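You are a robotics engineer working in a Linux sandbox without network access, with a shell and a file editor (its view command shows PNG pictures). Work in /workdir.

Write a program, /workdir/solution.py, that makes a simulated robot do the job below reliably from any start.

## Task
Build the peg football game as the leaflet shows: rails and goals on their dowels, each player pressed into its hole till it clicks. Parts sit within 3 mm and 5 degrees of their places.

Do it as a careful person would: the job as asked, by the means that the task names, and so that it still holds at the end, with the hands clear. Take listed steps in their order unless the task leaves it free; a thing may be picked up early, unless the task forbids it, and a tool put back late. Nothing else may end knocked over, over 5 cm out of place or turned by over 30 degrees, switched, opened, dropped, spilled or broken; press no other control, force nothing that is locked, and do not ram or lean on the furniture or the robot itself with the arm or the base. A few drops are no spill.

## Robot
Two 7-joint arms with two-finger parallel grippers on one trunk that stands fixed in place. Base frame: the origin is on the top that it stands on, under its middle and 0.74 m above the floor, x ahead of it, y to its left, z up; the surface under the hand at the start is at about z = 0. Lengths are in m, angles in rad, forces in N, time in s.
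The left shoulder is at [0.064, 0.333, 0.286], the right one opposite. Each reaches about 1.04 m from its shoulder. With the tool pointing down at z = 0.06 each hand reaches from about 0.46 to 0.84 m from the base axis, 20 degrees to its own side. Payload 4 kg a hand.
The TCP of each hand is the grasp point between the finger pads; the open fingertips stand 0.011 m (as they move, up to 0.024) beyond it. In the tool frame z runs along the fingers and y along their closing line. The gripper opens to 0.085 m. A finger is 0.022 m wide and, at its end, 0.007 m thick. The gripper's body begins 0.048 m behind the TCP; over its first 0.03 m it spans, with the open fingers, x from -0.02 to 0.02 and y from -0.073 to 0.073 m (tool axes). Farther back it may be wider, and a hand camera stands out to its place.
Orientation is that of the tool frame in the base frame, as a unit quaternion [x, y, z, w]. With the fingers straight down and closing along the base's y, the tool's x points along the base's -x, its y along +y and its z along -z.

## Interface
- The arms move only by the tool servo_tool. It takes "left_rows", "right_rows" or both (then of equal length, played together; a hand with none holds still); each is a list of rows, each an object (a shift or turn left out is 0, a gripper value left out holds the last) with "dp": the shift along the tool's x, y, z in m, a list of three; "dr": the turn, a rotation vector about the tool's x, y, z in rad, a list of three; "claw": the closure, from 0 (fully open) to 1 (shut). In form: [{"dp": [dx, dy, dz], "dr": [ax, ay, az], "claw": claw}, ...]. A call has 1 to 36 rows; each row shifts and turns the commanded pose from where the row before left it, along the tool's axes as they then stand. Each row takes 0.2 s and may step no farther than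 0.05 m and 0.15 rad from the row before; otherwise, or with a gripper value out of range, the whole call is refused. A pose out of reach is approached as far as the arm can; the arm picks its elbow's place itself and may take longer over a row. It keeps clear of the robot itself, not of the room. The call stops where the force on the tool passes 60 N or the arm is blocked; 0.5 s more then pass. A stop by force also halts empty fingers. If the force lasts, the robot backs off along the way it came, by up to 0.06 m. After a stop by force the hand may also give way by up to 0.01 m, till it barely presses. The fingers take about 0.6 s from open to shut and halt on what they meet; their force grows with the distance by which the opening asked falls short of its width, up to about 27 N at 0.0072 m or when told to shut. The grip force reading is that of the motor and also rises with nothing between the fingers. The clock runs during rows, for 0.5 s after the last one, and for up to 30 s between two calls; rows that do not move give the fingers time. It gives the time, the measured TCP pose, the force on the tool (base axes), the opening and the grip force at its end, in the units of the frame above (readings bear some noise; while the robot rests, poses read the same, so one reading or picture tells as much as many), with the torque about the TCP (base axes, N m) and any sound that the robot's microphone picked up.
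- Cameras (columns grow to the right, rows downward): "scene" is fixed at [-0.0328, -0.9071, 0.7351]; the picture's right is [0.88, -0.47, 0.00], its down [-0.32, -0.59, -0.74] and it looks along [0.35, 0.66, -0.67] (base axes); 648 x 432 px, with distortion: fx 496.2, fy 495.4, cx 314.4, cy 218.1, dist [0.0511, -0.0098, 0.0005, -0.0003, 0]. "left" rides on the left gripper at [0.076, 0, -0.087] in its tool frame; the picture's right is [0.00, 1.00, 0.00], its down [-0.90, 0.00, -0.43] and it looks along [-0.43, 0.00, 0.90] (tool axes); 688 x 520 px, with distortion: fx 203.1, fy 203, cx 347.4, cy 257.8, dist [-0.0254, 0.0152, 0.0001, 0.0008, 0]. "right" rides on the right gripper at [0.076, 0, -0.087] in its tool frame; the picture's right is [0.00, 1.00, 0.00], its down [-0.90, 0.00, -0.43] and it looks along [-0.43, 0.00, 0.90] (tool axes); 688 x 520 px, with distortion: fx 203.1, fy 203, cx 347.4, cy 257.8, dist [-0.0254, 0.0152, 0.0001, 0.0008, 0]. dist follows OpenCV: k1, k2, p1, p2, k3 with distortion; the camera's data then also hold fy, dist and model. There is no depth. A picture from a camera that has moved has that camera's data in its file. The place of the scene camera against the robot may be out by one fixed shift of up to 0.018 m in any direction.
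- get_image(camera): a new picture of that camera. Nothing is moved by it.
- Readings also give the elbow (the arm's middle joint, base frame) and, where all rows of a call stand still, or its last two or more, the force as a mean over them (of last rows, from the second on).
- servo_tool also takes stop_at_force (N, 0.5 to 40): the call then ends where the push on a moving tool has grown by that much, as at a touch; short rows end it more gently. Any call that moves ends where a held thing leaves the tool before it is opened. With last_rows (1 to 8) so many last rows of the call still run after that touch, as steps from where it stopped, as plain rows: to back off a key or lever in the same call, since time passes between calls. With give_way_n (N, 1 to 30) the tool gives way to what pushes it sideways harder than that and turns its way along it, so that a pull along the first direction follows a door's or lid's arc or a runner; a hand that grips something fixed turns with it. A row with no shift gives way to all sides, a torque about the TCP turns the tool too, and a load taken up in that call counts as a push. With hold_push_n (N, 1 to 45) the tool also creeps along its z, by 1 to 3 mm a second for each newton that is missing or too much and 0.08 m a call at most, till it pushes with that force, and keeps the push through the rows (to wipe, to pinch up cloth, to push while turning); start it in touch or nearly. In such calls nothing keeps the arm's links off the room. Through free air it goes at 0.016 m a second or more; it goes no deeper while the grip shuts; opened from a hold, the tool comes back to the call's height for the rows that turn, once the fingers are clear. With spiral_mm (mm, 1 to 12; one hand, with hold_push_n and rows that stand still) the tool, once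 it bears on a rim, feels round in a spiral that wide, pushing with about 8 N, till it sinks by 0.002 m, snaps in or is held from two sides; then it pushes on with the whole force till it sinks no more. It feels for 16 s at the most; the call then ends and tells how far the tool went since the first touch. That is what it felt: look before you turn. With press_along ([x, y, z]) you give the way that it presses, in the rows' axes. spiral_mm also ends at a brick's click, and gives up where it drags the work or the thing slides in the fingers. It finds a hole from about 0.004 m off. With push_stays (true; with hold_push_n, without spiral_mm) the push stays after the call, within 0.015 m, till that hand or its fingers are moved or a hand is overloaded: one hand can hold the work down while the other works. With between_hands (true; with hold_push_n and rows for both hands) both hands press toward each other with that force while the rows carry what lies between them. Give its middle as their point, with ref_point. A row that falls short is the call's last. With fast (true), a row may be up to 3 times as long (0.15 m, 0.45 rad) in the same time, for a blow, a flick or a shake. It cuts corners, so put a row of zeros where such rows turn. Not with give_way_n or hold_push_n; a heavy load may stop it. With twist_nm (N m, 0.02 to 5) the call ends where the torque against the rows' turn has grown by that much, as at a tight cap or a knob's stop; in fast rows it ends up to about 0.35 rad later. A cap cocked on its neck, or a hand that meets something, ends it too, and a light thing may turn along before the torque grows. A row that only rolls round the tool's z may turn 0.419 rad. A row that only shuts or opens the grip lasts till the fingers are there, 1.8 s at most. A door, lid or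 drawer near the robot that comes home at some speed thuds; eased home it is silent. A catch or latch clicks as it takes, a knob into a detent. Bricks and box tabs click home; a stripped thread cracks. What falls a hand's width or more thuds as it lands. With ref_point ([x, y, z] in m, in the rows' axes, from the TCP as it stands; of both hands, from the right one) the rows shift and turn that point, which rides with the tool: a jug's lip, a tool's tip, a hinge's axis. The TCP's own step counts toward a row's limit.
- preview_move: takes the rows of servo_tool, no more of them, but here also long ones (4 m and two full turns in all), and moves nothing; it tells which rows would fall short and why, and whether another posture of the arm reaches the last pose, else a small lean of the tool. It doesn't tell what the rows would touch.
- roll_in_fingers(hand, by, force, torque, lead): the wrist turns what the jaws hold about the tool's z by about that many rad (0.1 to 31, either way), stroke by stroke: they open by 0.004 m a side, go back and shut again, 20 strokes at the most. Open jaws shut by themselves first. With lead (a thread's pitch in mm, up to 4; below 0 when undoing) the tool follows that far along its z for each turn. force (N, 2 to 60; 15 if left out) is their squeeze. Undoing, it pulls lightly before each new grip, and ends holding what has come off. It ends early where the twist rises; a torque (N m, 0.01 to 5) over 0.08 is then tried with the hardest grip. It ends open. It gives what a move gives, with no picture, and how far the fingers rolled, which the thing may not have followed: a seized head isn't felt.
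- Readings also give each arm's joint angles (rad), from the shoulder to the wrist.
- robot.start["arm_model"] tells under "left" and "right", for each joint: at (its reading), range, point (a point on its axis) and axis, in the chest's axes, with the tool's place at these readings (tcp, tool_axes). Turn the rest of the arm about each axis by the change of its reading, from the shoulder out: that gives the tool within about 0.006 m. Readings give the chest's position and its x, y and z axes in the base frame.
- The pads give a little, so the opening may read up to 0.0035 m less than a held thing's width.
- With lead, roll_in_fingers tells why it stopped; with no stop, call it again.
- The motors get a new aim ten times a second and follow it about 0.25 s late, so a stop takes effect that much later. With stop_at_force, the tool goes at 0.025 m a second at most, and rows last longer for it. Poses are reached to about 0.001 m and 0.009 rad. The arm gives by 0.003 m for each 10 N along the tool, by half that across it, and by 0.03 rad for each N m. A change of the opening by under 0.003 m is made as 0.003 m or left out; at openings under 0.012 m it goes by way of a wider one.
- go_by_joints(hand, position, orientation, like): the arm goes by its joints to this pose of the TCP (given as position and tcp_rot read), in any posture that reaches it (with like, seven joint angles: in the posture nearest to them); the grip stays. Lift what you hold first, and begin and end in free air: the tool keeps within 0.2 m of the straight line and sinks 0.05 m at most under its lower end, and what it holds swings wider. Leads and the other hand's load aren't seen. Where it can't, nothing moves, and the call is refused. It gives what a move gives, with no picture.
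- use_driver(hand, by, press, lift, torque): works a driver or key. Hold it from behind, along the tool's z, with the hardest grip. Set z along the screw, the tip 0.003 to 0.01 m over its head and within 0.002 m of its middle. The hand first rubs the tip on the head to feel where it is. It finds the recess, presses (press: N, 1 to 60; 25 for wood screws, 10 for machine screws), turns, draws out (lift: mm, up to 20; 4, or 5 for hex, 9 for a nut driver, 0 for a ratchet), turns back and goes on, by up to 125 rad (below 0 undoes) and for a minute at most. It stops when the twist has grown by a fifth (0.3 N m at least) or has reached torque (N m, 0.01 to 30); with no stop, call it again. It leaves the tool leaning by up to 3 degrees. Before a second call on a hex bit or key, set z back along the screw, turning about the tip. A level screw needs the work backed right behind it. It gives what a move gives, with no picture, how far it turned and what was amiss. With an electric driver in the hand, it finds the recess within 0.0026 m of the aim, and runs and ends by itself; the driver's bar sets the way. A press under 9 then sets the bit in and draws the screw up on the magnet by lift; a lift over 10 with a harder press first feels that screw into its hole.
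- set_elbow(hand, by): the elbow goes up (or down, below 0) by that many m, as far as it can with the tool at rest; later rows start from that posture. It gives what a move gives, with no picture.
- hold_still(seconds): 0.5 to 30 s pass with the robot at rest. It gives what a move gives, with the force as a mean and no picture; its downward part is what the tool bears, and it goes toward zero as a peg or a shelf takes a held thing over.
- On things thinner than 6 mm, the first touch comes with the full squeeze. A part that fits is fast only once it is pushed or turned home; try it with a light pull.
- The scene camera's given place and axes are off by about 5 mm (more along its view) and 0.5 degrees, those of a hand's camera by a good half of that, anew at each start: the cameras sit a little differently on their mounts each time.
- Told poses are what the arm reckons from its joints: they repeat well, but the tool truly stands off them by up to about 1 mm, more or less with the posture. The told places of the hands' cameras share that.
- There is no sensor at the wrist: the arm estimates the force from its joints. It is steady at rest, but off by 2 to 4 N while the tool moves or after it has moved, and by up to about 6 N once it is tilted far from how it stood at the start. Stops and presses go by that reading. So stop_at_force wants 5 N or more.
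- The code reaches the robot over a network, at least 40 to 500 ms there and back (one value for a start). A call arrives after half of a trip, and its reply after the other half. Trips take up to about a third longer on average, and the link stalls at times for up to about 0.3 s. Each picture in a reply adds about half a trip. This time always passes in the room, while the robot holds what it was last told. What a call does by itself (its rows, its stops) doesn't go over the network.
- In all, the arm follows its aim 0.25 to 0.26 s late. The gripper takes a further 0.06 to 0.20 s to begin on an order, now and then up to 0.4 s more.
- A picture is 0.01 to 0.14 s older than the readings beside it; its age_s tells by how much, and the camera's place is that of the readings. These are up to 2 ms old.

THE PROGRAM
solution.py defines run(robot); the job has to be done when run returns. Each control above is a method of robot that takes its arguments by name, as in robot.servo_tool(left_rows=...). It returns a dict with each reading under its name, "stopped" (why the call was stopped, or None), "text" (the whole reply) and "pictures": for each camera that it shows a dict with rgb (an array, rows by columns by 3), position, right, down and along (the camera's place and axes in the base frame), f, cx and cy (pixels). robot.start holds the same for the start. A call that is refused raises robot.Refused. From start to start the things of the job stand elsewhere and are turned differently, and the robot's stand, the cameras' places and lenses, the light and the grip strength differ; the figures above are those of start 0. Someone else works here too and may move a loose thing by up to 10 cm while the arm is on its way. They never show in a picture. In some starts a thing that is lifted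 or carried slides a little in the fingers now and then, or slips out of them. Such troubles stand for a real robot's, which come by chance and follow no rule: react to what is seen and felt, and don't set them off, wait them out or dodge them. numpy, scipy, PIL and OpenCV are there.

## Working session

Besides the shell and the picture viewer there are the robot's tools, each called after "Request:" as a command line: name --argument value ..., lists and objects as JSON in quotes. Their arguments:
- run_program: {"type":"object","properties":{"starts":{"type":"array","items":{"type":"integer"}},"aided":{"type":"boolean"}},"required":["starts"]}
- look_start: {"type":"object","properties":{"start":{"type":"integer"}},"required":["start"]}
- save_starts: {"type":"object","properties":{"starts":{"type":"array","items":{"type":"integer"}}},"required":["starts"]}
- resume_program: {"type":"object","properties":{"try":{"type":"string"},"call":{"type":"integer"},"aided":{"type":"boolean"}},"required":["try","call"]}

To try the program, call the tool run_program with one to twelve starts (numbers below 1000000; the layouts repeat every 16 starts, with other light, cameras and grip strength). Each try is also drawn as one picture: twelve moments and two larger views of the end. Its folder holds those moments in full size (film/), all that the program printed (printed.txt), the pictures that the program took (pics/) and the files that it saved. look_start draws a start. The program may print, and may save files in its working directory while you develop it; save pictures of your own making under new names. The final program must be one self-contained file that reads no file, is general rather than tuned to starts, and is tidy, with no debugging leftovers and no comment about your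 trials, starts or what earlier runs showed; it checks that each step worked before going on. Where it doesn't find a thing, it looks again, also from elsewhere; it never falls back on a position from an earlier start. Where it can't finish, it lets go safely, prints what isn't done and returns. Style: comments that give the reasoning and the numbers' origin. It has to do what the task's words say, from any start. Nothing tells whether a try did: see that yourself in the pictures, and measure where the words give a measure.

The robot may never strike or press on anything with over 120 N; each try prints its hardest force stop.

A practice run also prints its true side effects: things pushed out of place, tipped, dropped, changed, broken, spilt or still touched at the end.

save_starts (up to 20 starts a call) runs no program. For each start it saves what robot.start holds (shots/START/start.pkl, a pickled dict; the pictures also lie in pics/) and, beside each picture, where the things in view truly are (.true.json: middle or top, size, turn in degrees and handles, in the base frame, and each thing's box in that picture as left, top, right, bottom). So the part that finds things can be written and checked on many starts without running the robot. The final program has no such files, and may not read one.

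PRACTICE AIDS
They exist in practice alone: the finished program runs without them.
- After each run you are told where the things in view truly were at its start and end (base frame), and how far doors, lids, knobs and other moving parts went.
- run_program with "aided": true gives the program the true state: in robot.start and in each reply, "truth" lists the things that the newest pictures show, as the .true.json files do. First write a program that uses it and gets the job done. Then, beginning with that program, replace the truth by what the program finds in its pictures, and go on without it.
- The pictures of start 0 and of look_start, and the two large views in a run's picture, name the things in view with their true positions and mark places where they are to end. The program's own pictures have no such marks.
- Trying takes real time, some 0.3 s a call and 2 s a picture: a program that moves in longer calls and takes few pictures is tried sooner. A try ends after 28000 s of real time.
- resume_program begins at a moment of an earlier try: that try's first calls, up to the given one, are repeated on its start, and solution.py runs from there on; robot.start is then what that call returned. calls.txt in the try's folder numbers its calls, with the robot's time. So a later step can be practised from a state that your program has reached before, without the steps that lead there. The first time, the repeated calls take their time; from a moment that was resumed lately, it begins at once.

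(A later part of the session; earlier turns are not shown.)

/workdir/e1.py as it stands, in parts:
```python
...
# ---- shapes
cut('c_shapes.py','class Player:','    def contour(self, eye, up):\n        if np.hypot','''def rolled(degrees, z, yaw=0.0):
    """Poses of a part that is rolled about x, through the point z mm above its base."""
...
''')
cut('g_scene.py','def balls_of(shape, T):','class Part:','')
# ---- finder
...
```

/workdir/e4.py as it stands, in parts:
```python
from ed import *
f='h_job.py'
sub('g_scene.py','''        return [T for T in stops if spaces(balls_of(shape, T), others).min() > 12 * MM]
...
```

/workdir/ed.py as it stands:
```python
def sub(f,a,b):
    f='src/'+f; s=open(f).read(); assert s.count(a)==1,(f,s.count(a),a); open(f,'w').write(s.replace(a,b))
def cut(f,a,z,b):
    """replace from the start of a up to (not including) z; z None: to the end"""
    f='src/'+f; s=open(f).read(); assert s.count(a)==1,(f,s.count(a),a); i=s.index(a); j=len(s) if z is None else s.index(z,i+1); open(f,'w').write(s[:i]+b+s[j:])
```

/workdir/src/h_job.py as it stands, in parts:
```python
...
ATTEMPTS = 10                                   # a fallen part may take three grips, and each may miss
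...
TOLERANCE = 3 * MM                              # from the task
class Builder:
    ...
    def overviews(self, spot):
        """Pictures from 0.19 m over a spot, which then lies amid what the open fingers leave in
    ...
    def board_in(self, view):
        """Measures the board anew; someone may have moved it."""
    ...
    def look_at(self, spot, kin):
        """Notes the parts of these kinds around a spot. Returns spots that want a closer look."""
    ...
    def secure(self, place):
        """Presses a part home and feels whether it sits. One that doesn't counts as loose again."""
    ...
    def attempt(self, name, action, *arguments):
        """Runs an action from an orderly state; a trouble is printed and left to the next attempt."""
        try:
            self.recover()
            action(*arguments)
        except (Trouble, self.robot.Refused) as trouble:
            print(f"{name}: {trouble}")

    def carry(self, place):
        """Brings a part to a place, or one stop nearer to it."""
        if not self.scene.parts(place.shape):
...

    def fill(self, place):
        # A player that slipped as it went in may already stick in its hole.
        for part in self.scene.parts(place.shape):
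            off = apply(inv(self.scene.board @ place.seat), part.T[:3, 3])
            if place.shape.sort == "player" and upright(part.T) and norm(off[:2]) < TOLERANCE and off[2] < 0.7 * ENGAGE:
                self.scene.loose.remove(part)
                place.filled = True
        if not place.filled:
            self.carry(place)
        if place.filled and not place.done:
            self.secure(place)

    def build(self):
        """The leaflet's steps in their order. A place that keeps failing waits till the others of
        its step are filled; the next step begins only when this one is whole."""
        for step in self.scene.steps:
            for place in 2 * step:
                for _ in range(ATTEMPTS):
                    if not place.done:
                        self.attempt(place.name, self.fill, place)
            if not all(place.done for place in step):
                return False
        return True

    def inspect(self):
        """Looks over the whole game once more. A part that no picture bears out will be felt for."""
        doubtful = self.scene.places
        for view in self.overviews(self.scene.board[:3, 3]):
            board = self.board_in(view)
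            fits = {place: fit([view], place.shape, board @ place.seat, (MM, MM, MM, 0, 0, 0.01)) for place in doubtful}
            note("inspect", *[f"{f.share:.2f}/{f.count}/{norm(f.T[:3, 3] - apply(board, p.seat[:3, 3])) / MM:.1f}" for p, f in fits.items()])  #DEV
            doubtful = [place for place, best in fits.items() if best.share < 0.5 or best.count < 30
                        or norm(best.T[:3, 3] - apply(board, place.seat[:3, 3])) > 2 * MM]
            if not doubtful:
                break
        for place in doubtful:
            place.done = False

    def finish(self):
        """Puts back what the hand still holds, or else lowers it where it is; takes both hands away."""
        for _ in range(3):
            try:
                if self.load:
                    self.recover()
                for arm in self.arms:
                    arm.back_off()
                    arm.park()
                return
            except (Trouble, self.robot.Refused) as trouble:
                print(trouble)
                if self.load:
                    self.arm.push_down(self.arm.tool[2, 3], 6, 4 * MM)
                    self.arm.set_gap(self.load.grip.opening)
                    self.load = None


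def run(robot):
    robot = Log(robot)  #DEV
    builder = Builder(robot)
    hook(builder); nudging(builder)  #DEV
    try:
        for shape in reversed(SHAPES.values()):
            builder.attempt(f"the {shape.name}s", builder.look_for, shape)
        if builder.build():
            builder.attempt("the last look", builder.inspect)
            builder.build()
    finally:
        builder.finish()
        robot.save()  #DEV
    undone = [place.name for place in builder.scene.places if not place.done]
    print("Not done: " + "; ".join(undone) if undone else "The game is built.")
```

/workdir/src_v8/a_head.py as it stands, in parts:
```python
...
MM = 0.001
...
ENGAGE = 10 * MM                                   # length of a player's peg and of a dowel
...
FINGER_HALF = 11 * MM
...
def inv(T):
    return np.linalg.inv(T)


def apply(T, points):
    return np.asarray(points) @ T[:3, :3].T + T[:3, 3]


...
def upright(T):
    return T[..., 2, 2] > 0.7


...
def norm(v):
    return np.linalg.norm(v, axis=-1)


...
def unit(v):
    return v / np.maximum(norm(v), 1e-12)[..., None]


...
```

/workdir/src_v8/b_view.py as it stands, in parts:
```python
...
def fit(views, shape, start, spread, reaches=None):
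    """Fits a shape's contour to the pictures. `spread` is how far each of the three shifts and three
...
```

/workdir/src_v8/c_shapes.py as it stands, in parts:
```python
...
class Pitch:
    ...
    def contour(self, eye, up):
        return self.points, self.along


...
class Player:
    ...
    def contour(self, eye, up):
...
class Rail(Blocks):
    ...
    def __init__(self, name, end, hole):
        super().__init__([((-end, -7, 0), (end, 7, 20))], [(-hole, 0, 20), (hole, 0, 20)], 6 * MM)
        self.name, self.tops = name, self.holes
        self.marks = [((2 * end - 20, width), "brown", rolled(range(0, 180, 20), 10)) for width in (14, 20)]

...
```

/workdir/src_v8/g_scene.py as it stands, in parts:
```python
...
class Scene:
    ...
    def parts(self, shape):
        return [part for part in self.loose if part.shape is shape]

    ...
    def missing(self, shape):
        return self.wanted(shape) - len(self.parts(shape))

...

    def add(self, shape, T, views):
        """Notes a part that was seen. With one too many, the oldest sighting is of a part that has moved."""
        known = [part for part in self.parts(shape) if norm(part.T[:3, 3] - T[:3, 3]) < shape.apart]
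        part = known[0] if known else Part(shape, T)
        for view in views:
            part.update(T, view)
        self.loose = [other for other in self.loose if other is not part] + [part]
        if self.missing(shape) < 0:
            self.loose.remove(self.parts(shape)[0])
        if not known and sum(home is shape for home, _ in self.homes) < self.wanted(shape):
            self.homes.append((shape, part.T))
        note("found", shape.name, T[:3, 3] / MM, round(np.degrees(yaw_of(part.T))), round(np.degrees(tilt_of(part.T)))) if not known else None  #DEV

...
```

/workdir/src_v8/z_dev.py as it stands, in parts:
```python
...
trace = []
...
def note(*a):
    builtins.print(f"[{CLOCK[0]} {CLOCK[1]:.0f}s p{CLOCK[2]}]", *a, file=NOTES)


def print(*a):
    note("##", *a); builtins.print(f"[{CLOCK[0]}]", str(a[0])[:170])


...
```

```bash
cd /workdir && python3 - <<'E'
from ed import *
sub('c_shapes.py','''        self.name, self.tops = name, self.holes
''','''        self.name = name
        # A fingertip's edge would catch in a hole and lever the rail off, so the whole tip keeps clear of it.
        self.tops = self.holes - (FINGER_HALF + 5 * MM) * unit(self.joints)
''')
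sub('g_scene.py','''    def add(self, shape, T, views):
''','''    def sticks_in(self, part, place):
        """Whether a part that counts as loose is so far in a place that it only wants pressing."""
        joints = apply(inv(self.board @ place.seat) @ part.T, part.shape.joints)
        deep = 0.7 * ENGAGE if part.shape.sort == "player" else 2 * MM
        return upright(part.T) and any(norm(off[:, :2]).max() < TOLERANCE and off[:, 2].max() < deep
                                       for off in (joints - part.shape.joints, joints[::-1] - part.shape.joints))

    def shows_seated(self, view, place):
        """Whether a picture shows a part on its place. One that is on only one of its dowels still
        fits there with up to 0.6 of its contour."""
        shape, seat = place.shape, self.board @ place.seat
        best = fit([view], shape, seat, (MM, MM, MM, 0, 0, 0.01))
        off = norm(apply(best.T, shape.joints) - apply(seat, shape.joints)).max()
        trace.append(f"{best.share:.2f}/{best.count}/{off / MM:.1f}")  #DEV
        return best.share > 0.65 and best.count > 30 and off < TOLERANCE / 2

    def add(self, shape, T, views):
''')
cut('h_job.py','    def fill(self, place):','    def finish(self):','''    def fill(self, place):
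        # A part that slipped as it went in may have ended where it belongs.
        for part in self.scene.parts(place.shape):
            if self.scene.sticks_in(part, place):
                self.scene.loose.remove(part)
                place.filled = True
        if not place.filled:
            self.carry(place)
        if place.filled and not place.done:
            self.secure(place)

    def fill_all(self, places):
        """A place that keeps failing waits till the others have had their turn."""
        for place in 2 * places:
            for _ in range(ATTEMPTS):
                if not place.done:
                    self.attempt(place.name, self.fill, place)
        return all(place.done for place in places)

    def inspect(self, places):
        """Looks over what is built, since a part that stands beside its dowels feels like one that sits.
        A part that no picture bears out is sought around its place; if it is not seen there, it is felt for."""
        scene = self.scene
        for view in self.overviews(scene.board[:3, 3]):
            self.board_in(view)
            places = [place for place in places if not scene.shows_seated(view, place)]
            note("inspect", *trace); trace.clear()  #DEV
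            if not places:
                return
        for place in places:
            spot = apply(scene.board, place.seat[:3, 3])
            place.done = place.clicked = place.filled = False
            self.losses.append((place.shape, spot))
            self.look_at(spot, [place.shape])
            place.filled = scene.missing(place.shape) > 0

    def build(self):
        """The leaflet's steps in their order. The next one begins only when all before it is whole."""
        places = []
        for step in self.scene.steps:
            places += step
            for looks in range(4):
                if not self.fill_all(places):
                    return
                if looks < 3 and self.attempt("the look over the game", self.inspect, places):
                    if all(place.done for place in places):
                        break

''')
sub('h_job.py','''            action(*arguments)
        except (Trouble, self.robot.Refused) as trouble:
            print(f"{name}: {trouble}")
''','''            action(*arguments)
        except (Trouble, self.robot.Refused) as trouble:
            print(f"{name}: {trouble}")
            return False
        return True
''')
sub('h_job.py','''        if builder.build():
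            builder.attempt("the last look", builder.inspect)
            builder.build()
''','''        builder.build()
''')
E
grep -n "def put" -A48 src/h_job.py
```

```text
445:    def put(self, place, seat):
446-        """Feels the held part onto its dowels or into its hole, pushes it down and lets go."""
447-        arm, part, shape = self.arm, self.load, place.shape
448-        player, side_rail = shape.sort == "player", shape.name == "side rail"
449-
450-        def measure(shift=0.0):
451-            view = arm.look()
452-            self.in_hand(view)
453-            return self.board_in(view) @ seat @ flat(shift, 0, 0) @ inv(part.held)
454-
455-        # An end rail sits only 2.5 mm behind its goal, so it comes down 5 mm farther out.
456-        out = 5 * MM * unit(self.scene.board[:3, :3] @ seat[:3, 3]) * (shape.name == "end rail")
457-        # A side rail meets the end rails' tops before its dowels.
458-        left = shape.height if side_rail else ENGAGE
459-        self.bring(arm.raised(shifted(self.scene.board @ seat @ inv(part.held), out), CARRY_LEVEL))
460-        arm.lower(shifted(measure(), out + (left + 6 * MM) * UP))
461-        # It has just 0.5 mm of play at each end; if it catches there, it is tried a little along itself.
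462-        shifts = iter(np.array([-1.1, 1.1, -2.2, 2.2]) * MM if side_rail else ())
463-        shift, misses, arm.clicked = 0.0, 0, False
464-        while True:
465-            home = measure(shift)
466-            arm.settle(shifted(home, (left + 4 * MM) * UP), apply(part.held, shape.joints))
467-            arm.push_down(left + 8 * MM, 6, 1.5 * MM)
468-            left = arm.tool[2, 3] - home[2, 3]
469-            note("stage 1", (arm.tool[:3, 3] - home[:3, 3]) / MM, arm.force, arm.clicked, arm.reply[arm.name + "_ft_torque"])  #DEV
470-            # A peg sticks as soon as its chamfer is in; the dowels are a sliding fit.
471-            if left < (ENGAGE - 1.4 * MM if player else 3 * MM):
472-                break
473-            further = next(shifts, None) if left > ENGAGE + MM else None
474-            shift, misses = (shift, misses + 1) if further is None else (further, misses)
475-            if misses >= 2 and further is None:
476-                arm.feel_for_hole()
477-                left = arm.tool[2, 3] - home[2, 3]
478-                note("after spiral", (arm.tool[:3, 3] - home[:3, 3]) / MM)  #DEV
479-                if left < (ENGAGE - 1.4 * MM if player else 7 * MM):
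480-                    break
481-            if misses >= 4:
482-                raise Trouble(f"the {shape.name} does not go in")
483-            arm.rise(5 * MM)
484-        if player:
485-            arm.press_straight(home, 25, -1.5 * MM)      # the pads slip beyond about 20 N
486-        elif left > 1.5 * MM:
487-            arm.push_down(left + 6 * MM, 12)
488-            note("stage 2", (arm.tool[:3, 3] - home[:3, 3]) / MM, arm.force, arm.clicked)  #DEV
489-        arm.let_go(part.grip.opening)
490-        self.load, place.filled = None, True
491-        place.done = place.clicked = player and arm.clicked
492-
493-    def pressing_pose(self, place, spot):
```

```bash
cd /workdir && ls && wc -l src/*.py && cat src/h_job.py
```

```text
ba1.py
ba2.py
ba3.py
base.py
build.py
cache
cam.py
cases.py
col.py
e1.py
e2.py
e3.py
e4.py
e5.py
ed.py
ev.py
exp.py
ff.py
g1.py
keep
kin.py
lg.py
log.py
mkprobe.py
mkprobe2.py
nts.py
oor.py
pics
pl.py
pm.py
pp.py
rp.py
runs
shots
slip.py
solution.py
src
src_v2
src_v3
src_v4
src_v5
src_v6
src_v7
src_v8
st.py
start0
t1.py
t10.py
t11.py
t12.py
t13.py
t14.py
t15.py
t16.py
t17.py
t2.py
t3.py
t4.py
t5.py
t6.py
t7.py
t8.py
t9.py
t_find.py
t_kin.py
t_plan.py
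tr.py
truth.py
v
x1.py
x10.py
x11.py
x12.py
x13.py
x14.py
x15.py
x16.py
x17.py
x18.py
x19.py
x2.py
x20.py
x21.py
x22.py
x23.py
x24.py
x25.py
x26.py
x3.py
x4.py
x5.py
x6.py
x7.py
x8.py
x9.py
   158 src/a_head.py
   226 src/b_view.py
   205 src/c_shapes.py
   232 src/d_find.py
   235 src/e_arm.py
   157 src/f_plan.py
   348 src/g_scene.py
   690 src/h_job.py
   119 src/z_dev.py
  2370 total


# ------------------------------------------------------------------------------------------------
# The job
# ------------------------------------------------------------------------------------------------
ATTEMPTS = 10                                   # a fallen part may take three grips, and each may miss
POOR = 13.0                                     # more than standing a player up and seating it costs
TOLERANCE = 3 * MM                              # from the task


class Builder:
    def __init__(self, robot):
        self.robot = robot
        self.arms = [Arm(robot, "right"), Arm(robot, "left")]
        self.arm = None                         # the one at work; the other is parked
        self.scene = Scene()
        self.load = None                        # the part in the hand
        self.losses = []                        # shapes and spots of the parts that went missing
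        self.sought = None                      # the shape of one that has not been looked for yet
        self.dropped = False
        self.vain = collections.Counter()       # searches of the whole table that found nothing
        self.board_lost = True
        self.first_views = [arm.view_of(robot.start["pictures"][arm.name]) for arm in self.arms]

    # ---- looking ----

    def use(self, arm):
        for other in self.arms:
            if other is not arm:
                other.park()
        self.arm = arm

    def sweep(self):
        """Pictures of the whole table, from three directions about each shoulder."""
        for arm in sorted(self.arms, key=lambda a: a is not self.arm):
            for azimuth in np.array([0.0, -0.75, 0.75]) * np.sign(arm.shoulder[1]):
                self.use(arm)
                spot = arm.shoulder + (0.26 * np.cos(azimuth), 0.26 * np.sin(azimuth), -0.07)
                arm.travel(hand_at(spot, azimuth), gap=FULL_GAP)
                yield arm.look()

    def overviews(self, spot):
        """Pictures from 0.19 m over a spot, which then lies amid what the open fingers leave in
        sight, with a whole side rail around it. Up to three, from headings far apart."""
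        headings, room = np.radians(np.arange(0, 360, 20)), self.scene.room()

        def options(arm):
            out = (spot - arm.shoulder) * (1, 1, 0)
            middle = (arm.shoulder + unit(out) * np.clip(norm(out), 0.22, 0.6)) * (1, 1, 0) + 0.19 * UP
            tools = np.array([hand_at(middle, heading) for heading in headings])
            costs = pose_costs(arm, room, tools, FULL_GAP) + 20 * norm((middle - spot)[:2])
            return np.median(costs) + 0.7 * (arm is not self.arm), arm, tools, costs

        _, arm, tools, costs = min(map(options, self.arms), key=lambda option: option[0])
        self.calibrate(arm)
        costs += 0.1 * np.abs(wrap(headings - yaw_of(arm.tool @ DOWN)))
        taken = []
        for i in np.argsort(costs):
            if costs[i] < IMPOSSIBLE and all(abs(wrap(headings[i] - h)) > 1.6 for h in taken) and arm.can_follow([tools[i]]):
                taken.append(headings[i])
                arm.travel(tools[i], gap=FULL_GAP)
                yield arm.look()

    def find_the_board(self):
        """In the first pictures, or later where it was; then all over the table."""
        near = self.first_views[::-1] if self.scene.board is None else self.overviews(self.scene.board[:3, 3])
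        for view in itertools.chain(near, self.sweep()):
            board = find_board(view, BOARD_TOP)
            if board is not None:
                self.scene.board, self.board_lost = board, False
                return
        raise Trouble("the board is not to be seen")

    def board_in(self, view):
        """Measures the board anew; someone may have moved it."""
        board = fit_board(view, self.scene.board)
        if board is None and not self.load:
            board = find_board(view, BOARD_TOP)
        if board is None:
            self.board_lost = True
            raise Trouble("the board is not where it was")
        self.scene.board = board
        return board

    def calibrate(self, arm):
        """Before an arm's first work: pictures of the board from three headings tell the camera's
        sideways place on the hand; two heights and the board's known level tell the rest."""
        self.use(arm)
        if arm.calibrated or self.board_lost:
            return
        views, boards = [], []
        middle = self.scene.board[:3, 3]
        out = unit((middle - arm.shoulder) * (1, 1, 0))
        azimuth = np.arctan2(out[1], out[0])
        for turn, along, height in ((1.6, 0.03, 0.15), (0, -0.03, 0.19), (0, 0, 0.1), (-1.6, 0.03, 0.15)):
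            spot = middle + along * out + height * UP
            arm.travel(arm.raised(hand_at(spot, azimuth + turn), 0), gap=FULL_GAP)
            views.append(arm.look())
            boards.append(self.board_in(views[-1]))
        mount, board, miss = calibrate(views, boards)
        if miss > 0.8:
            raise Trouble("the board moved while it was measured")
        arm.mount, arm.calibrated, self.scene.board = mount, True, board

    def leads(self, kin):
        """Spots at which parts of these kinds may be: where one went missing, where they were laid
        out, where pictures of the whole table seem to show some, and at last a grid all around."""
        scene = self.scene
        lost = [spot for shape, spot in self.losses[::-1] if shape in kin][:2]
        homes = [T[:3, 3] for shape, T in scene.homes if shape in kin]
        yield from lost
        if homes:
            yield np.mean(homes, 0)
        for view in () if lost else itertools.chain(self.first_views, self.sweep()):
            spots = [T[:3, 3] for shape in kin if scene.missing(shape) for T in sightings(view, shape)]
            spots = [spot for spot in spots if not over_block(scene.board, BOARD_HALF + 0.01, spot)]
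            if spots:
                yield np.median(spots, 0)
        middle = (lost + homes + [scene.board[:3, 3]])[0]
        grid = [np.array([x, y, 0]) for x in (0.1, 0.3, 0.5) for y in steps(-0.7, 0.7, 0.2) if np.hypot(x, y) > 0.2]
        yield from sorted(grid, key=lambda spot: norm(spot - middle))[:10]

    def look_at(self, spot, kin):
        """Notes the parts of these kinds around a spot. Returns spots that want a closer look."""
        scene, views = self.scene, []
        for view in self.overviews(spot):
            views.append(view)
            # A lying player can pass for a standing one, so after a fall the lying are sought first.
            if len(views) > 1 and not self.dropped:
                scene.take_stock(views, kin)
                if not any(map(scene.missing, kin)):
                    break
        if len(views) < 2:
            return []
        hints = scene.note_strays(views, kin) if self.losses and any(map(scene.missing, kin)) else []
        if any(map(scene.missing, kin)):
            scene.take_stock(views, kin)
        # A part that has moved may lie against a tray's rim.
        if self.losses:
            scene.note_trays(views)
        return [hint for hint in hints if norm((hint - spot)[:2]) > 0.06]

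    def look_for(self, shape):
        """Looks until the loose parts of a kind are all known, and if it can, those that lie among them."""
        kin = [other for other in SHAPES.values() if other.sort == shape.sort]
        if self.vain[shape] >= 2 or not self.scene.missing(shape):
            return
        for spot in self.leads(kin):
            for hint in self.look_at(spot, kin)[:1]:
                if self.scene.missing(shape):
                    self.look_at(hint, kin)
            if not self.scene.missing(shape):
                return
        self.vain[shape] += 1

    def miss(self, shape, spot):
        self.losses.append((shape, spot))
        self.sought = shape

    def lose(self, part, why):
        """Forgets where a part is; the next search begins where it was."""
        self.scene.loose.remove(part)
        self.miss(part.shape, part.middle)
        raise Trouble(f"the {part.shape.name} {why}")

    # ---- taking a part ----

    def options(self, parts, ways):
        """The best hands and grips that take one of these parts and have a way on; if all are poor, also
        the pushes that free one. What has been tried before on a part as it lies comes last."""
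        scene, options = self.scene, []
        ways = {hold: way for hold, way in ways.items() if way.cost < np.inf}

        def offer(cost, arm, grip, part, T, way):
            cost += way.cost + grip.cost + 0.7 * (arm is not self.arm) + scene.tries(part) + 2 * scene.tries(part, grip)
            if cost < 2 * IMPOSSIBLE:
                options.append((cost, arm, grip, part, T, way))

        for part in parts:
            room = scene.room(part)
            for (arm, grip), way in ways.items():
                (cost,), (T,) = best_turns(arm, grip, room, part.shape, [part.T], taking=True)
                offer(cost, arm, grip, part, T, way)
        if ways and all(option[0] > POOR for option in options):
            for part in [part for part in parts if not (part.shape.sort == "player" and upright(part.T))]:
                for arm, push, way in shoves(scene, self.arms, part, ways):
                    offer(0, arm, push, part, part.T, way)
        return sorted(options, key=lambda option: option[0])[:20]

    def plans(self, place):
        """Carries that help to fill a place: a stray part first, as it may lie in the way, unless it keeps
        failing; then one that was laid out; and if none can be gripped, a neighbour that bars it is moved."""
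        scene = self.scene
        parts, straight = scene.parts(place.shape), straight_ways(scene, self.arms, place)
        strays = sorted((part for part in parts if part.stray), key=scene.tries)
        laid_out = [part for part in parts if not part.stray]
        if strays and scene.tries(strays[0]) >= 3:
            yield from self.options([part for part in laid_out if scene.tries(part) < 3], straight)
        for part in strays:
            ways = ways_by_stops(scene, self.arms, part, straight)
            if part.shape.sort == "rail":
                ways.update(ways_by_hand_over(self.arms, part.shape, ways))
            yield from self.options([part], ways)
        yield from self.options(laid_out, straight)
        for other in list(scene.loose):
            if any(other is not part and spaces(other.balls, part.balls).min() < 0.04 for part in parts):
                yield from self.options([other], ways_by_stops(scene, self.arms, other))

    def choose(self, place):
        """The first plan that the robot can follow: the part, with its grip and turned as it is to be taken, and its way."""
        for cost, arm, grip, part, T, way in self.plans(place):
            self.use(arm)
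            if arm.can_follow([T @ grip.tool, way.T @ grip.tool]):
                note("plan", place.name, arm.name, round(cost, 2), T[:3, 3] / MM, "grip", grip.kind, grip.opening, "tilts", np.degrees([tilt_of(X @ grip.tool @ DOWN) for X in (T, way.T)]).round(), "headings", np.degrees([yaw_of(X @ grip.tool @ DOWN) for X in (T, way.T)]).round(), "to", "place" if way.place else ("hand" if way.taker else "stop", way.T[:3, 3] / MM, round(np.degrees(tilt_of(way.T)))))  #DEV
                self.scene.tried.append((part.middle, grip.kind))
                part.T, part.grip = T, grip
                return part, way
        raise Trouble("no grip reaches both the part and its place" if self.scene.parts(place.shape)
                      else "no such part is to be seen")

    def look_from_above(self, tool):
        """A pose for a picture before a grip, best with the camera right over the work: with the
        picture from the grip itself, that gives two directions about 35 degrees apart."""
        arm, (heading, _) = self.arm, heading_and_tilt(tool)
        level = flat(tool[0, 3], tool[1, 3], max(CARRY_LEVEL, tool[2, 3] + 0.07), heading)
        shifts = ((-CAMERA_AHEAD, 0, 0), (-0.04, 0.06, 0), (-0.04, -0.06, 0), (0, 0.07, 0), (0, -0.07, 0), (0, 0, 0))
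        poses = np.array([arm.raised(hand_at(apply(level, s), heading), 0) for s in shifts])
        costs = arm.strain(poses) + self.scene.room().crowding(poses, arm.gap) + 0.1 * np.arange(len(poses))
        costs += 15 * (poses[:, 2, 3] - CARRY_LEVEL) + 3 * ramp(norm(poses[:, :2, 3] - arm.shoulder[:2]), 0.2, 0.15)
        for i in np.argsort(costs):
            if arm.can_follow([poses[i]]):
                return poses[i]
        raise Trouble("no pose to look at it is in reach")

    def confirm(self, part):
        """Looks whether a part and its neighbours still stand where they were, and measures them anew."""
        view, before = self.arm.look(), part.T
        best = seek_near(view, part.shape, part.T)
        note("confirm", (best.T[:3, 3] - part.T[:3, 3]) / MM, round(best.share, 2), best.count)  #DEV
        if not part.shows(view, best):
            self.lose(part, "is not where it was")
        part.update(best.T, view)
        if part.T[:3, 0] @ before[:3, 0] < 0:
            raise Trouble("the goal faces the other way")
        tool = part.T @ part.grip.tool
        for other in list(self.scene.loose):
            if other is not part and norm(other.balls[:, :2] - tool[:2, 3]).min() < 0.06:
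                best = seek_near(view, other.shape, other.T)
                note("neighbour", other.shape.name, round(best.share, 2), best.count) if best.share < 0.6 else None  #DEV
                if best.share > 0.7 and best.count > 30:
                    other.update(best.T, view)
                elif best.share < 0.35 and best.count > 30 and self.scene.tries(part) == 1:
                    self.lose(other, "next to it is not where it was")
        if self.scene.room(part).crowding(tool[None], part.grip.opening)[0] > IMPOSSIBLE:
            raise Trouble(f"the {part.shape.name} has too little room for this grip")
        return view

    def take(self, part):
        """Grips a part and lifts it. Someone may move it at any time, so it is looked at from above,
        just over its top and between the fingers."""
< truncated lines 367-487 >
...e > 0.6:
            part.held = inv(arm.tool) @ new
        return well

    def bring(self, goal, level=CARRY_LEVEL):
        """Travels with the held part."""
        arm, load = self.arm, balls_of(self.load.shape, self.load.held)[:, :3]
        way = self.scene.room().swerved(arm.route(arm.aim, goal, arm.roll, level)[0], load)
        arm.go([*arm.raised(way, 0), goal])

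    def set_down(self, T):
        """Sets the held part down in a pose, by feel."""
        arm, part = self.arm, self.load
        self.bring(arm.raised(T @ inv(part.held), CARRY_LEVEL))
        self.in_hand(arm.look())
        tool = T @ inv(part.held)
        if not arm.play([shifted(tool, 0.014 * UP), shifted(tool, 3 * MM * UP)], step=0.004, stop_at_force=6):
            arm.push_down(8 * MM, 5)
        note("set down", (arm.tool[:3, 3] - tool[:3, 3]) / MM, arm.force)  #DEV
        if part.shape.sort == "player" and not part.stray and arm.tool[2, 3] > tool[2, 3] + ENGAGE / 2:
            arm.feel_for_hole()
        arm.let_go(part.grip.opening)
        self.load, part.T = None, T
        self.scene.loose.append(part)
        arm.go([shifted(arm.aim, part.shape.height * UP)], step=0.01)

    def hand_over(self, way):
        """Passes the held rail to the other hand, and returns that hand's way."""
        giver, part = self.arm, self.load
        taker, grip, turn, onward = way.taker
        meeting, given = way.T @ inv(part.held), part.grip
        self.bring(self.level(meeting), level=meeting[2, 3])
        giver.go([meeting])
        T = giver.tool @ part.held @ turn
        far, near = (T @ pose(distance * UP) @ grip.tool for distance in (0.12, 0.035))
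        taker.travel(far, level=far[2, 3], gap=40 * MM)
        try:
            taker.go([near])
            # It may have slid and turned between the giver's pads.
            pads = apply(inv(T) @ giver.tool, (0, 0, 0.012))
            poses = [T @ about(pads, flat(0, y, 0, yaw)) for y in steps(-10, 10, 1) * MM for yaw in steps(-0.15, 0.15, 0.015)]
            best = seek([taker.look()], part.shape, poses, (2 * MM, MM, MM, 0.01, 0.01, 0.01))
            note("offered", (inv(T) @ best.T)[:3, 3] / MM, np.degrees(turn_of(inv(T) @ best.T)), round(best.share, 2), best.count)  #DEV
            if best.share < 0.55:
                raise Trouble("the rail is not where it was offered")
            taker.go([best.T @ pose(0.025 * UP) @ grip.tool])
            taker.lower(best.T @ grip.tool)
            if not self.shut_on(taker, part, grip, best.T):
                raise Trouble("the other hand did not get hold of the rail")
        except Trouble:
            taker.play([far])
            raise
        self.arm = taker
        stops = self.scene.stops(part) or [levelled(part.T, UP)]
        costs, turned = best_turns(taker, grip, self.scene.room(), part.shape, stops)
        part.T = turned[costs.argmin()]             # where it goes if it has to be put back
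        giver.let_go(40 * MM)
        giver.go([shifted(giver.aim, 0.1 * way.T[:3, :3] @ given.up)], step=0.02)
        giver.park()
        taker.go([self.level(taker.aim)])
        return onward

    # ---- putting it in ----

    def put(self, place, seat):
        """Feels the held part onto its dowels or into its hole, pushes it down and lets go."""
        arm, part, shape = self.arm, self.load, place.shape
        player, side_rail = shape.sort == "player", shape.name == "side rail"

        def measure(shift=0.0):
            view = arm.look()
            self.in_hand(view)
            return self.board_in(view) @ seat @ flat(shift, 0, 0) @ inv(part.held)

        # An end rail sits only 2.5 mm behind its goal, so it comes down 5 mm farther out.
        out = 5 * MM * unit(self.scene.board[:3, :3] @ seat[:3, 3]) * (shape.name == "end rail")
        # A side rail meets the end rails' tops before its dowels.
        left = shape.height if side_rail else ENGAGE
        self.bring(arm.raised(shifted(self.scene.board @ seat @ inv(part.held), out), CARRY_LEVEL))
        arm.lower(shifted(measure(), out + (left + 6 * MM) * UP))
        # It has just 0.5 mm of play at each end; if it catches there, it is tried a little along itself.
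        shifts = iter(np.array([-1.1, 1.1, -2.2, 2.2]) * MM if side_rail else ())
        shift, misses, arm.clicked = 0.0, 0, False
        while True:
            home = measure(shift)
            arm.settle(shifted(home, (left + 4 * MM) * UP), apply(part.held, shape.joints))
            arm.push_down(left + 8 * MM, 6, 1.5 * MM)
            left = arm.tool[2, 3] - home[2, 3]
            note("stage 1", (arm.tool[:3, 3] - home[:3, 3]) / MM, arm.force, arm.clicked, arm.reply[arm.name + "_ft_torque"])  #DEV
            # A peg sticks as soon as its chamfer is in; the dowels are a sliding fit.
            if left < (ENGAGE - 1.4 * MM if player else 3 * MM):
                break
            further = next(shifts, None) if left > ENGAGE + MM else None
            shift, misses = (shift, misses + 1) if further is None else (further, misses)
            if misses >= 2 and further is None:
                arm.feel_for_hole()
                left = arm.tool[2, 3] - home[2, 3]
                note("after spiral", (arm.tool[:3, 3] - home[:3, 3]) / MM)  #DEV
                if left < (ENGAGE - 1.4 * MM if player else 7 * MM):
                    break
            if misses >= 4:
                raise Trouble(f"the {shape.name} does not go in")
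            arm.rise(5 * MM)
        if player:
            arm.press_straight(home, 25, -1.5 * MM)      # the pads slip beyond about 20 N
        elif left > 1.5 * MM:
            arm.push_down(left + 6 * MM, 12)
            note("stage 2", (arm.tool[:3, 3] - home[:3, 3]) / MM, arm.force, arm.clicked)  #DEV
        arm.let_go(part.grip.opening)
        self.load, place.filled = None, True
        place.done = place.clicked = player and arm.clicked

    def pressing_pose(self, place, spot):
        """The shut fingertips on a spot, with the hand that can get there. A leaning tool touches
        it with the tips' low edge."""
        options = [(heading, lean) for lean in LEANS for heading in np.radians(np.arange(0, 360, 15))]
        tools = [hand_at(spot, heading, lean)
                 @ pose((-np.sign(lean) * (FINGER_HALF - 0.5 * MM) * (abs(lean) > 0.2), 0, -tip_reach(0)))
                 for heading, lean in options]
        for arm in sorted(self.arms, key=lambda a: a is not self.arm):
            extra = [6 * lean ** 2 + 0.1 * abs(wrap(heading - yaw_of(arm.tool @ DOWN))) for heading, lean in options]
            costs = pose_costs(arm, self.scene.room(place), tools, 0) + extra
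            for i in np.argsort(costs)[:60:4]:
                if costs[i] < IMPOSSIBLE:
                    self.use(arm)
                    if arm.can_follow([tools[i]]):
                        note("pressing pose", arm.name, np.degrees(options[i]), round(costs[i], 2))  #DEV
                        return tools[i]
        raise Trouble("no hand reaches its top")

    def lean_of(self, place):
        """How far the head of a player that is not yet home stands beside its place."""
        view = self.arm.look()
        seat, leans = self.board_in(view) @ place.seat, np.radians(steps(-8, 8, 2))
        poses = [seat @ about(place.shape.joints[0], pose(z * UP, (a, b, 0)))
                 for z in steps(0, 10, 1) * MM for a in leans for b in leans]
        best = seek([view], place.shape, poses, (0.4 * MM, 0.4 * MM, 2 * MM, 0.04, 0.04, 0.005))
        note("seat", (inv(seat) @ best.T)[:3, 3] / MM, np.degrees(turn_of(inv(seat) @ best.T)), round(best.share, 2), best.count)  #DEV
        return (apply(best.T, place.shape.tops[0]) - apply(seat, place.shape.tops[0])) * (1, 1, 0) * (best.share > 0.6)

    def press(self, place, top):
        """Presses a part home with the shut fingertips, which take more force than the pads' friction.
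        Returns how far its top then stands above where it should be."""
        loose_peg = place.shape.sort == "player" and not place.clicked
        # A player that leans is met where its head is, and drawn upright.
        off = self.lean_of(place) if loose_peg else np.zeros(3)
        home = self.pressing_pose(place, apply(self.scene.board @ place.seat, top))
        arm = self.arm
        arm.go([arm.raised(arm.aim, 0.11)])
        arm.travel(shifted(home, off + 0.016 * UP), level=0.11, gap=0)
        arm.clicked = False
        if loose_peg:
            arm.settle(shifted(home, off + 0.012 * UP), np.zeros((1, 3)))
            arm.push_down(0.018, 6)
            arm.press_straight(pose(np.append(arm.tool[:2, 3] - off[:2], home[2, 3])), 45, -2 * TOLERANCE)
            place.clicked = arm.clicked
        else:
            arm.push_down(0.024, 15, 2 * MM)
        height = arm.tool[2, 3] - home[2, 3]
        note("pressed", (arm.tool[:3, 3] - home[:3, 3]) / MM, arm.force, arm.clicked)  #DEV
        arm.go([shifted(home, 0.02 * UP)])
        return height

    def secure(self, place):
        """Presses a part home and feels whether it sits. One that doesn't counts as loose again."""
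        heights = [self.press(place, top) for top in place.shape.tops]
        player = place.shape.sort == "player"
        if min(heights) < -1.5 * TOLERANCE or max(heights) > TOLERANCE and not player:
            place.filled = place.clicked = False
            self.miss(place.shape, apply(self.scene.board, place.seat[:3, 3]))
            raise Trouble("it does not sit on its place")
        # One that stands right down under the full push has clicked unheard, amid some other sound.
        place.clicked |= max(heights) < MM
        if player and not place.clicked:
            raise Trouble("it has not clicked yet")
        place.done = True

    # ---- the whole ----

    def recover(self):
        """Brings the hands and the knowledge of the scene in order after a step that went wrong."""
        arm, part = self.arm, self.load
        for other in self.arms:
            other.back_off()
        if part and arm.gap < part.grip.width - PADS_GIVE:
            note("DROPPED", part.shape.name, arm.tool[:3, 3] / MM)  #DEV
            self.load, self.dropped = None, True
            self.miss(part.shape, apply(arm.tool, part.held[:3, 3]))
            arm.go([arm.raised(arm.aim, CARRY_LEVEL)])
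        elif part:
            self.use(arm)
            arm.rise(0.016, step=0.005)
            self.set_down(part.T)
        if arm and arm.wound_up:
            arm.park()
        if self.board_lost:
            self.find_the_board()
        if self.sought:
            shape, self.sought = self.sought, None
            self.look_for(shape)

    def attempt(self, name, action, *arguments):
        """Runs an action from an orderly state; a trouble is printed and left to the next attempt."""
        try:
            self.recover()
            action(*arguments)
        except (Trouble, self.robot.Refused) as trouble:
            print(f"{name}: {trouble}")
            return False
        return True

    def carry(self, place):
        """Brings a part to a place, or one stop nearer to it."""
        if not self.scene.parts(place.shape):
            self.look_for(place.shape)
        part, way = self.choose(place)
        arm, board = self.arm, self.scene.board
        if way.taker:
            self.calibrate(way.taker[0])
        self.calibrate(arm)
        if isinstance(part.grip, Push):
            return self.shove(part, way)
        self.take(part)
        if way.taker:
            way = self.hand_over(way)
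        if way.place:
            self.put(place, inv(board) @ way.T)
        else:
            part.stray = True
            self.set_down(way.T)

    def fill(self, place):
        # A part that slipped as it went in may have ended where it belongs.
        for part in self.scene.parts(place.shape):
            if self.scene.sticks_in(part, place):
                self.scene.loose.remove(part)
                place.filled = True
        if not place.filled:
            self.carry(place)
        if place.filled and not place.done:
            self.secure(place)

    def fill_all(self, places):
        """A place that keeps failing waits till the others have had their turn."""
        for place in 2 * places:
            for _ in range(ATTEMPTS):
                if not place.done:
                    self.attempt(place.name, self.fill, place)
        return all(place.done for place in places)

    def inspect(self, places):
        """Looks over what is built, since a part that stands beside its dowels feels like one that sits.
        A part that no picture bears out is sought around its place; if it is not seen there, it is felt for."""
        scene = self.scene
        for view in self.overviews(scene.board[:3, 3]):
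            self.board_in(view)
            places = [place for place in places if not scene.shows_seated(view, place)]
            note("inspect", *trace); trace.clear()  #DEV
            if not places:
                return
        for place in places:
            spot = apply(scene.board, place.seat[:3, 3])
            place.done = place.clicked = place.filled = False
            self.losses.append((place.shape, spot))
            self.look_at(spot, [place.shape])
            place.filled = scene.missing(place.shape) > 0

    def build(self):
        """The leaflet's steps in their order. The next one begins only when all before it is whole."""
        places = []
        for step in self.scene.steps:
            places += step
            for looks in range(4):
                if not self.fill_all(places):
                    return
                if looks < 3 and self.attempt("the look over the game", self.inspect, places):
                    if all(place.done for place in places):
                        break

    def finish(self):
        """Puts back what the hand still holds, or else lowers it where it is; takes both hands away."""
        for _ in range(3):
            try:
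                if self.load:
                    self.recover()
                for arm in self.arms:
                    arm.back_off()
                    arm.park()
                return
            except (Trouble, self.robot.Refused) as trouble:
                print(trouble)
                if self.load:
                    self.arm.push_down(self.arm.tool[2, 3], 6, 4 * MM)
                    self.arm.set_gap(self.load.grip.opening)
                    self.load = None


def run(robot):
    robot = Log(robot)  #DEV
    builder = Builder(robot)
    hook(builder); nudging(builder)  #DEV
    try:
        for shape in reversed(SHAPES.values()):
            builder.attempt(f"the {shape.name}s", builder.look_for, shape)
        builder.build()
    finally:
        builder.finish()
        robot.save()  #DEV
    undone = [place.name for place in builder.scene.places if not place.done]
    print("Not done: " + "; ".join(undone) if undone else "The game is built.")
```

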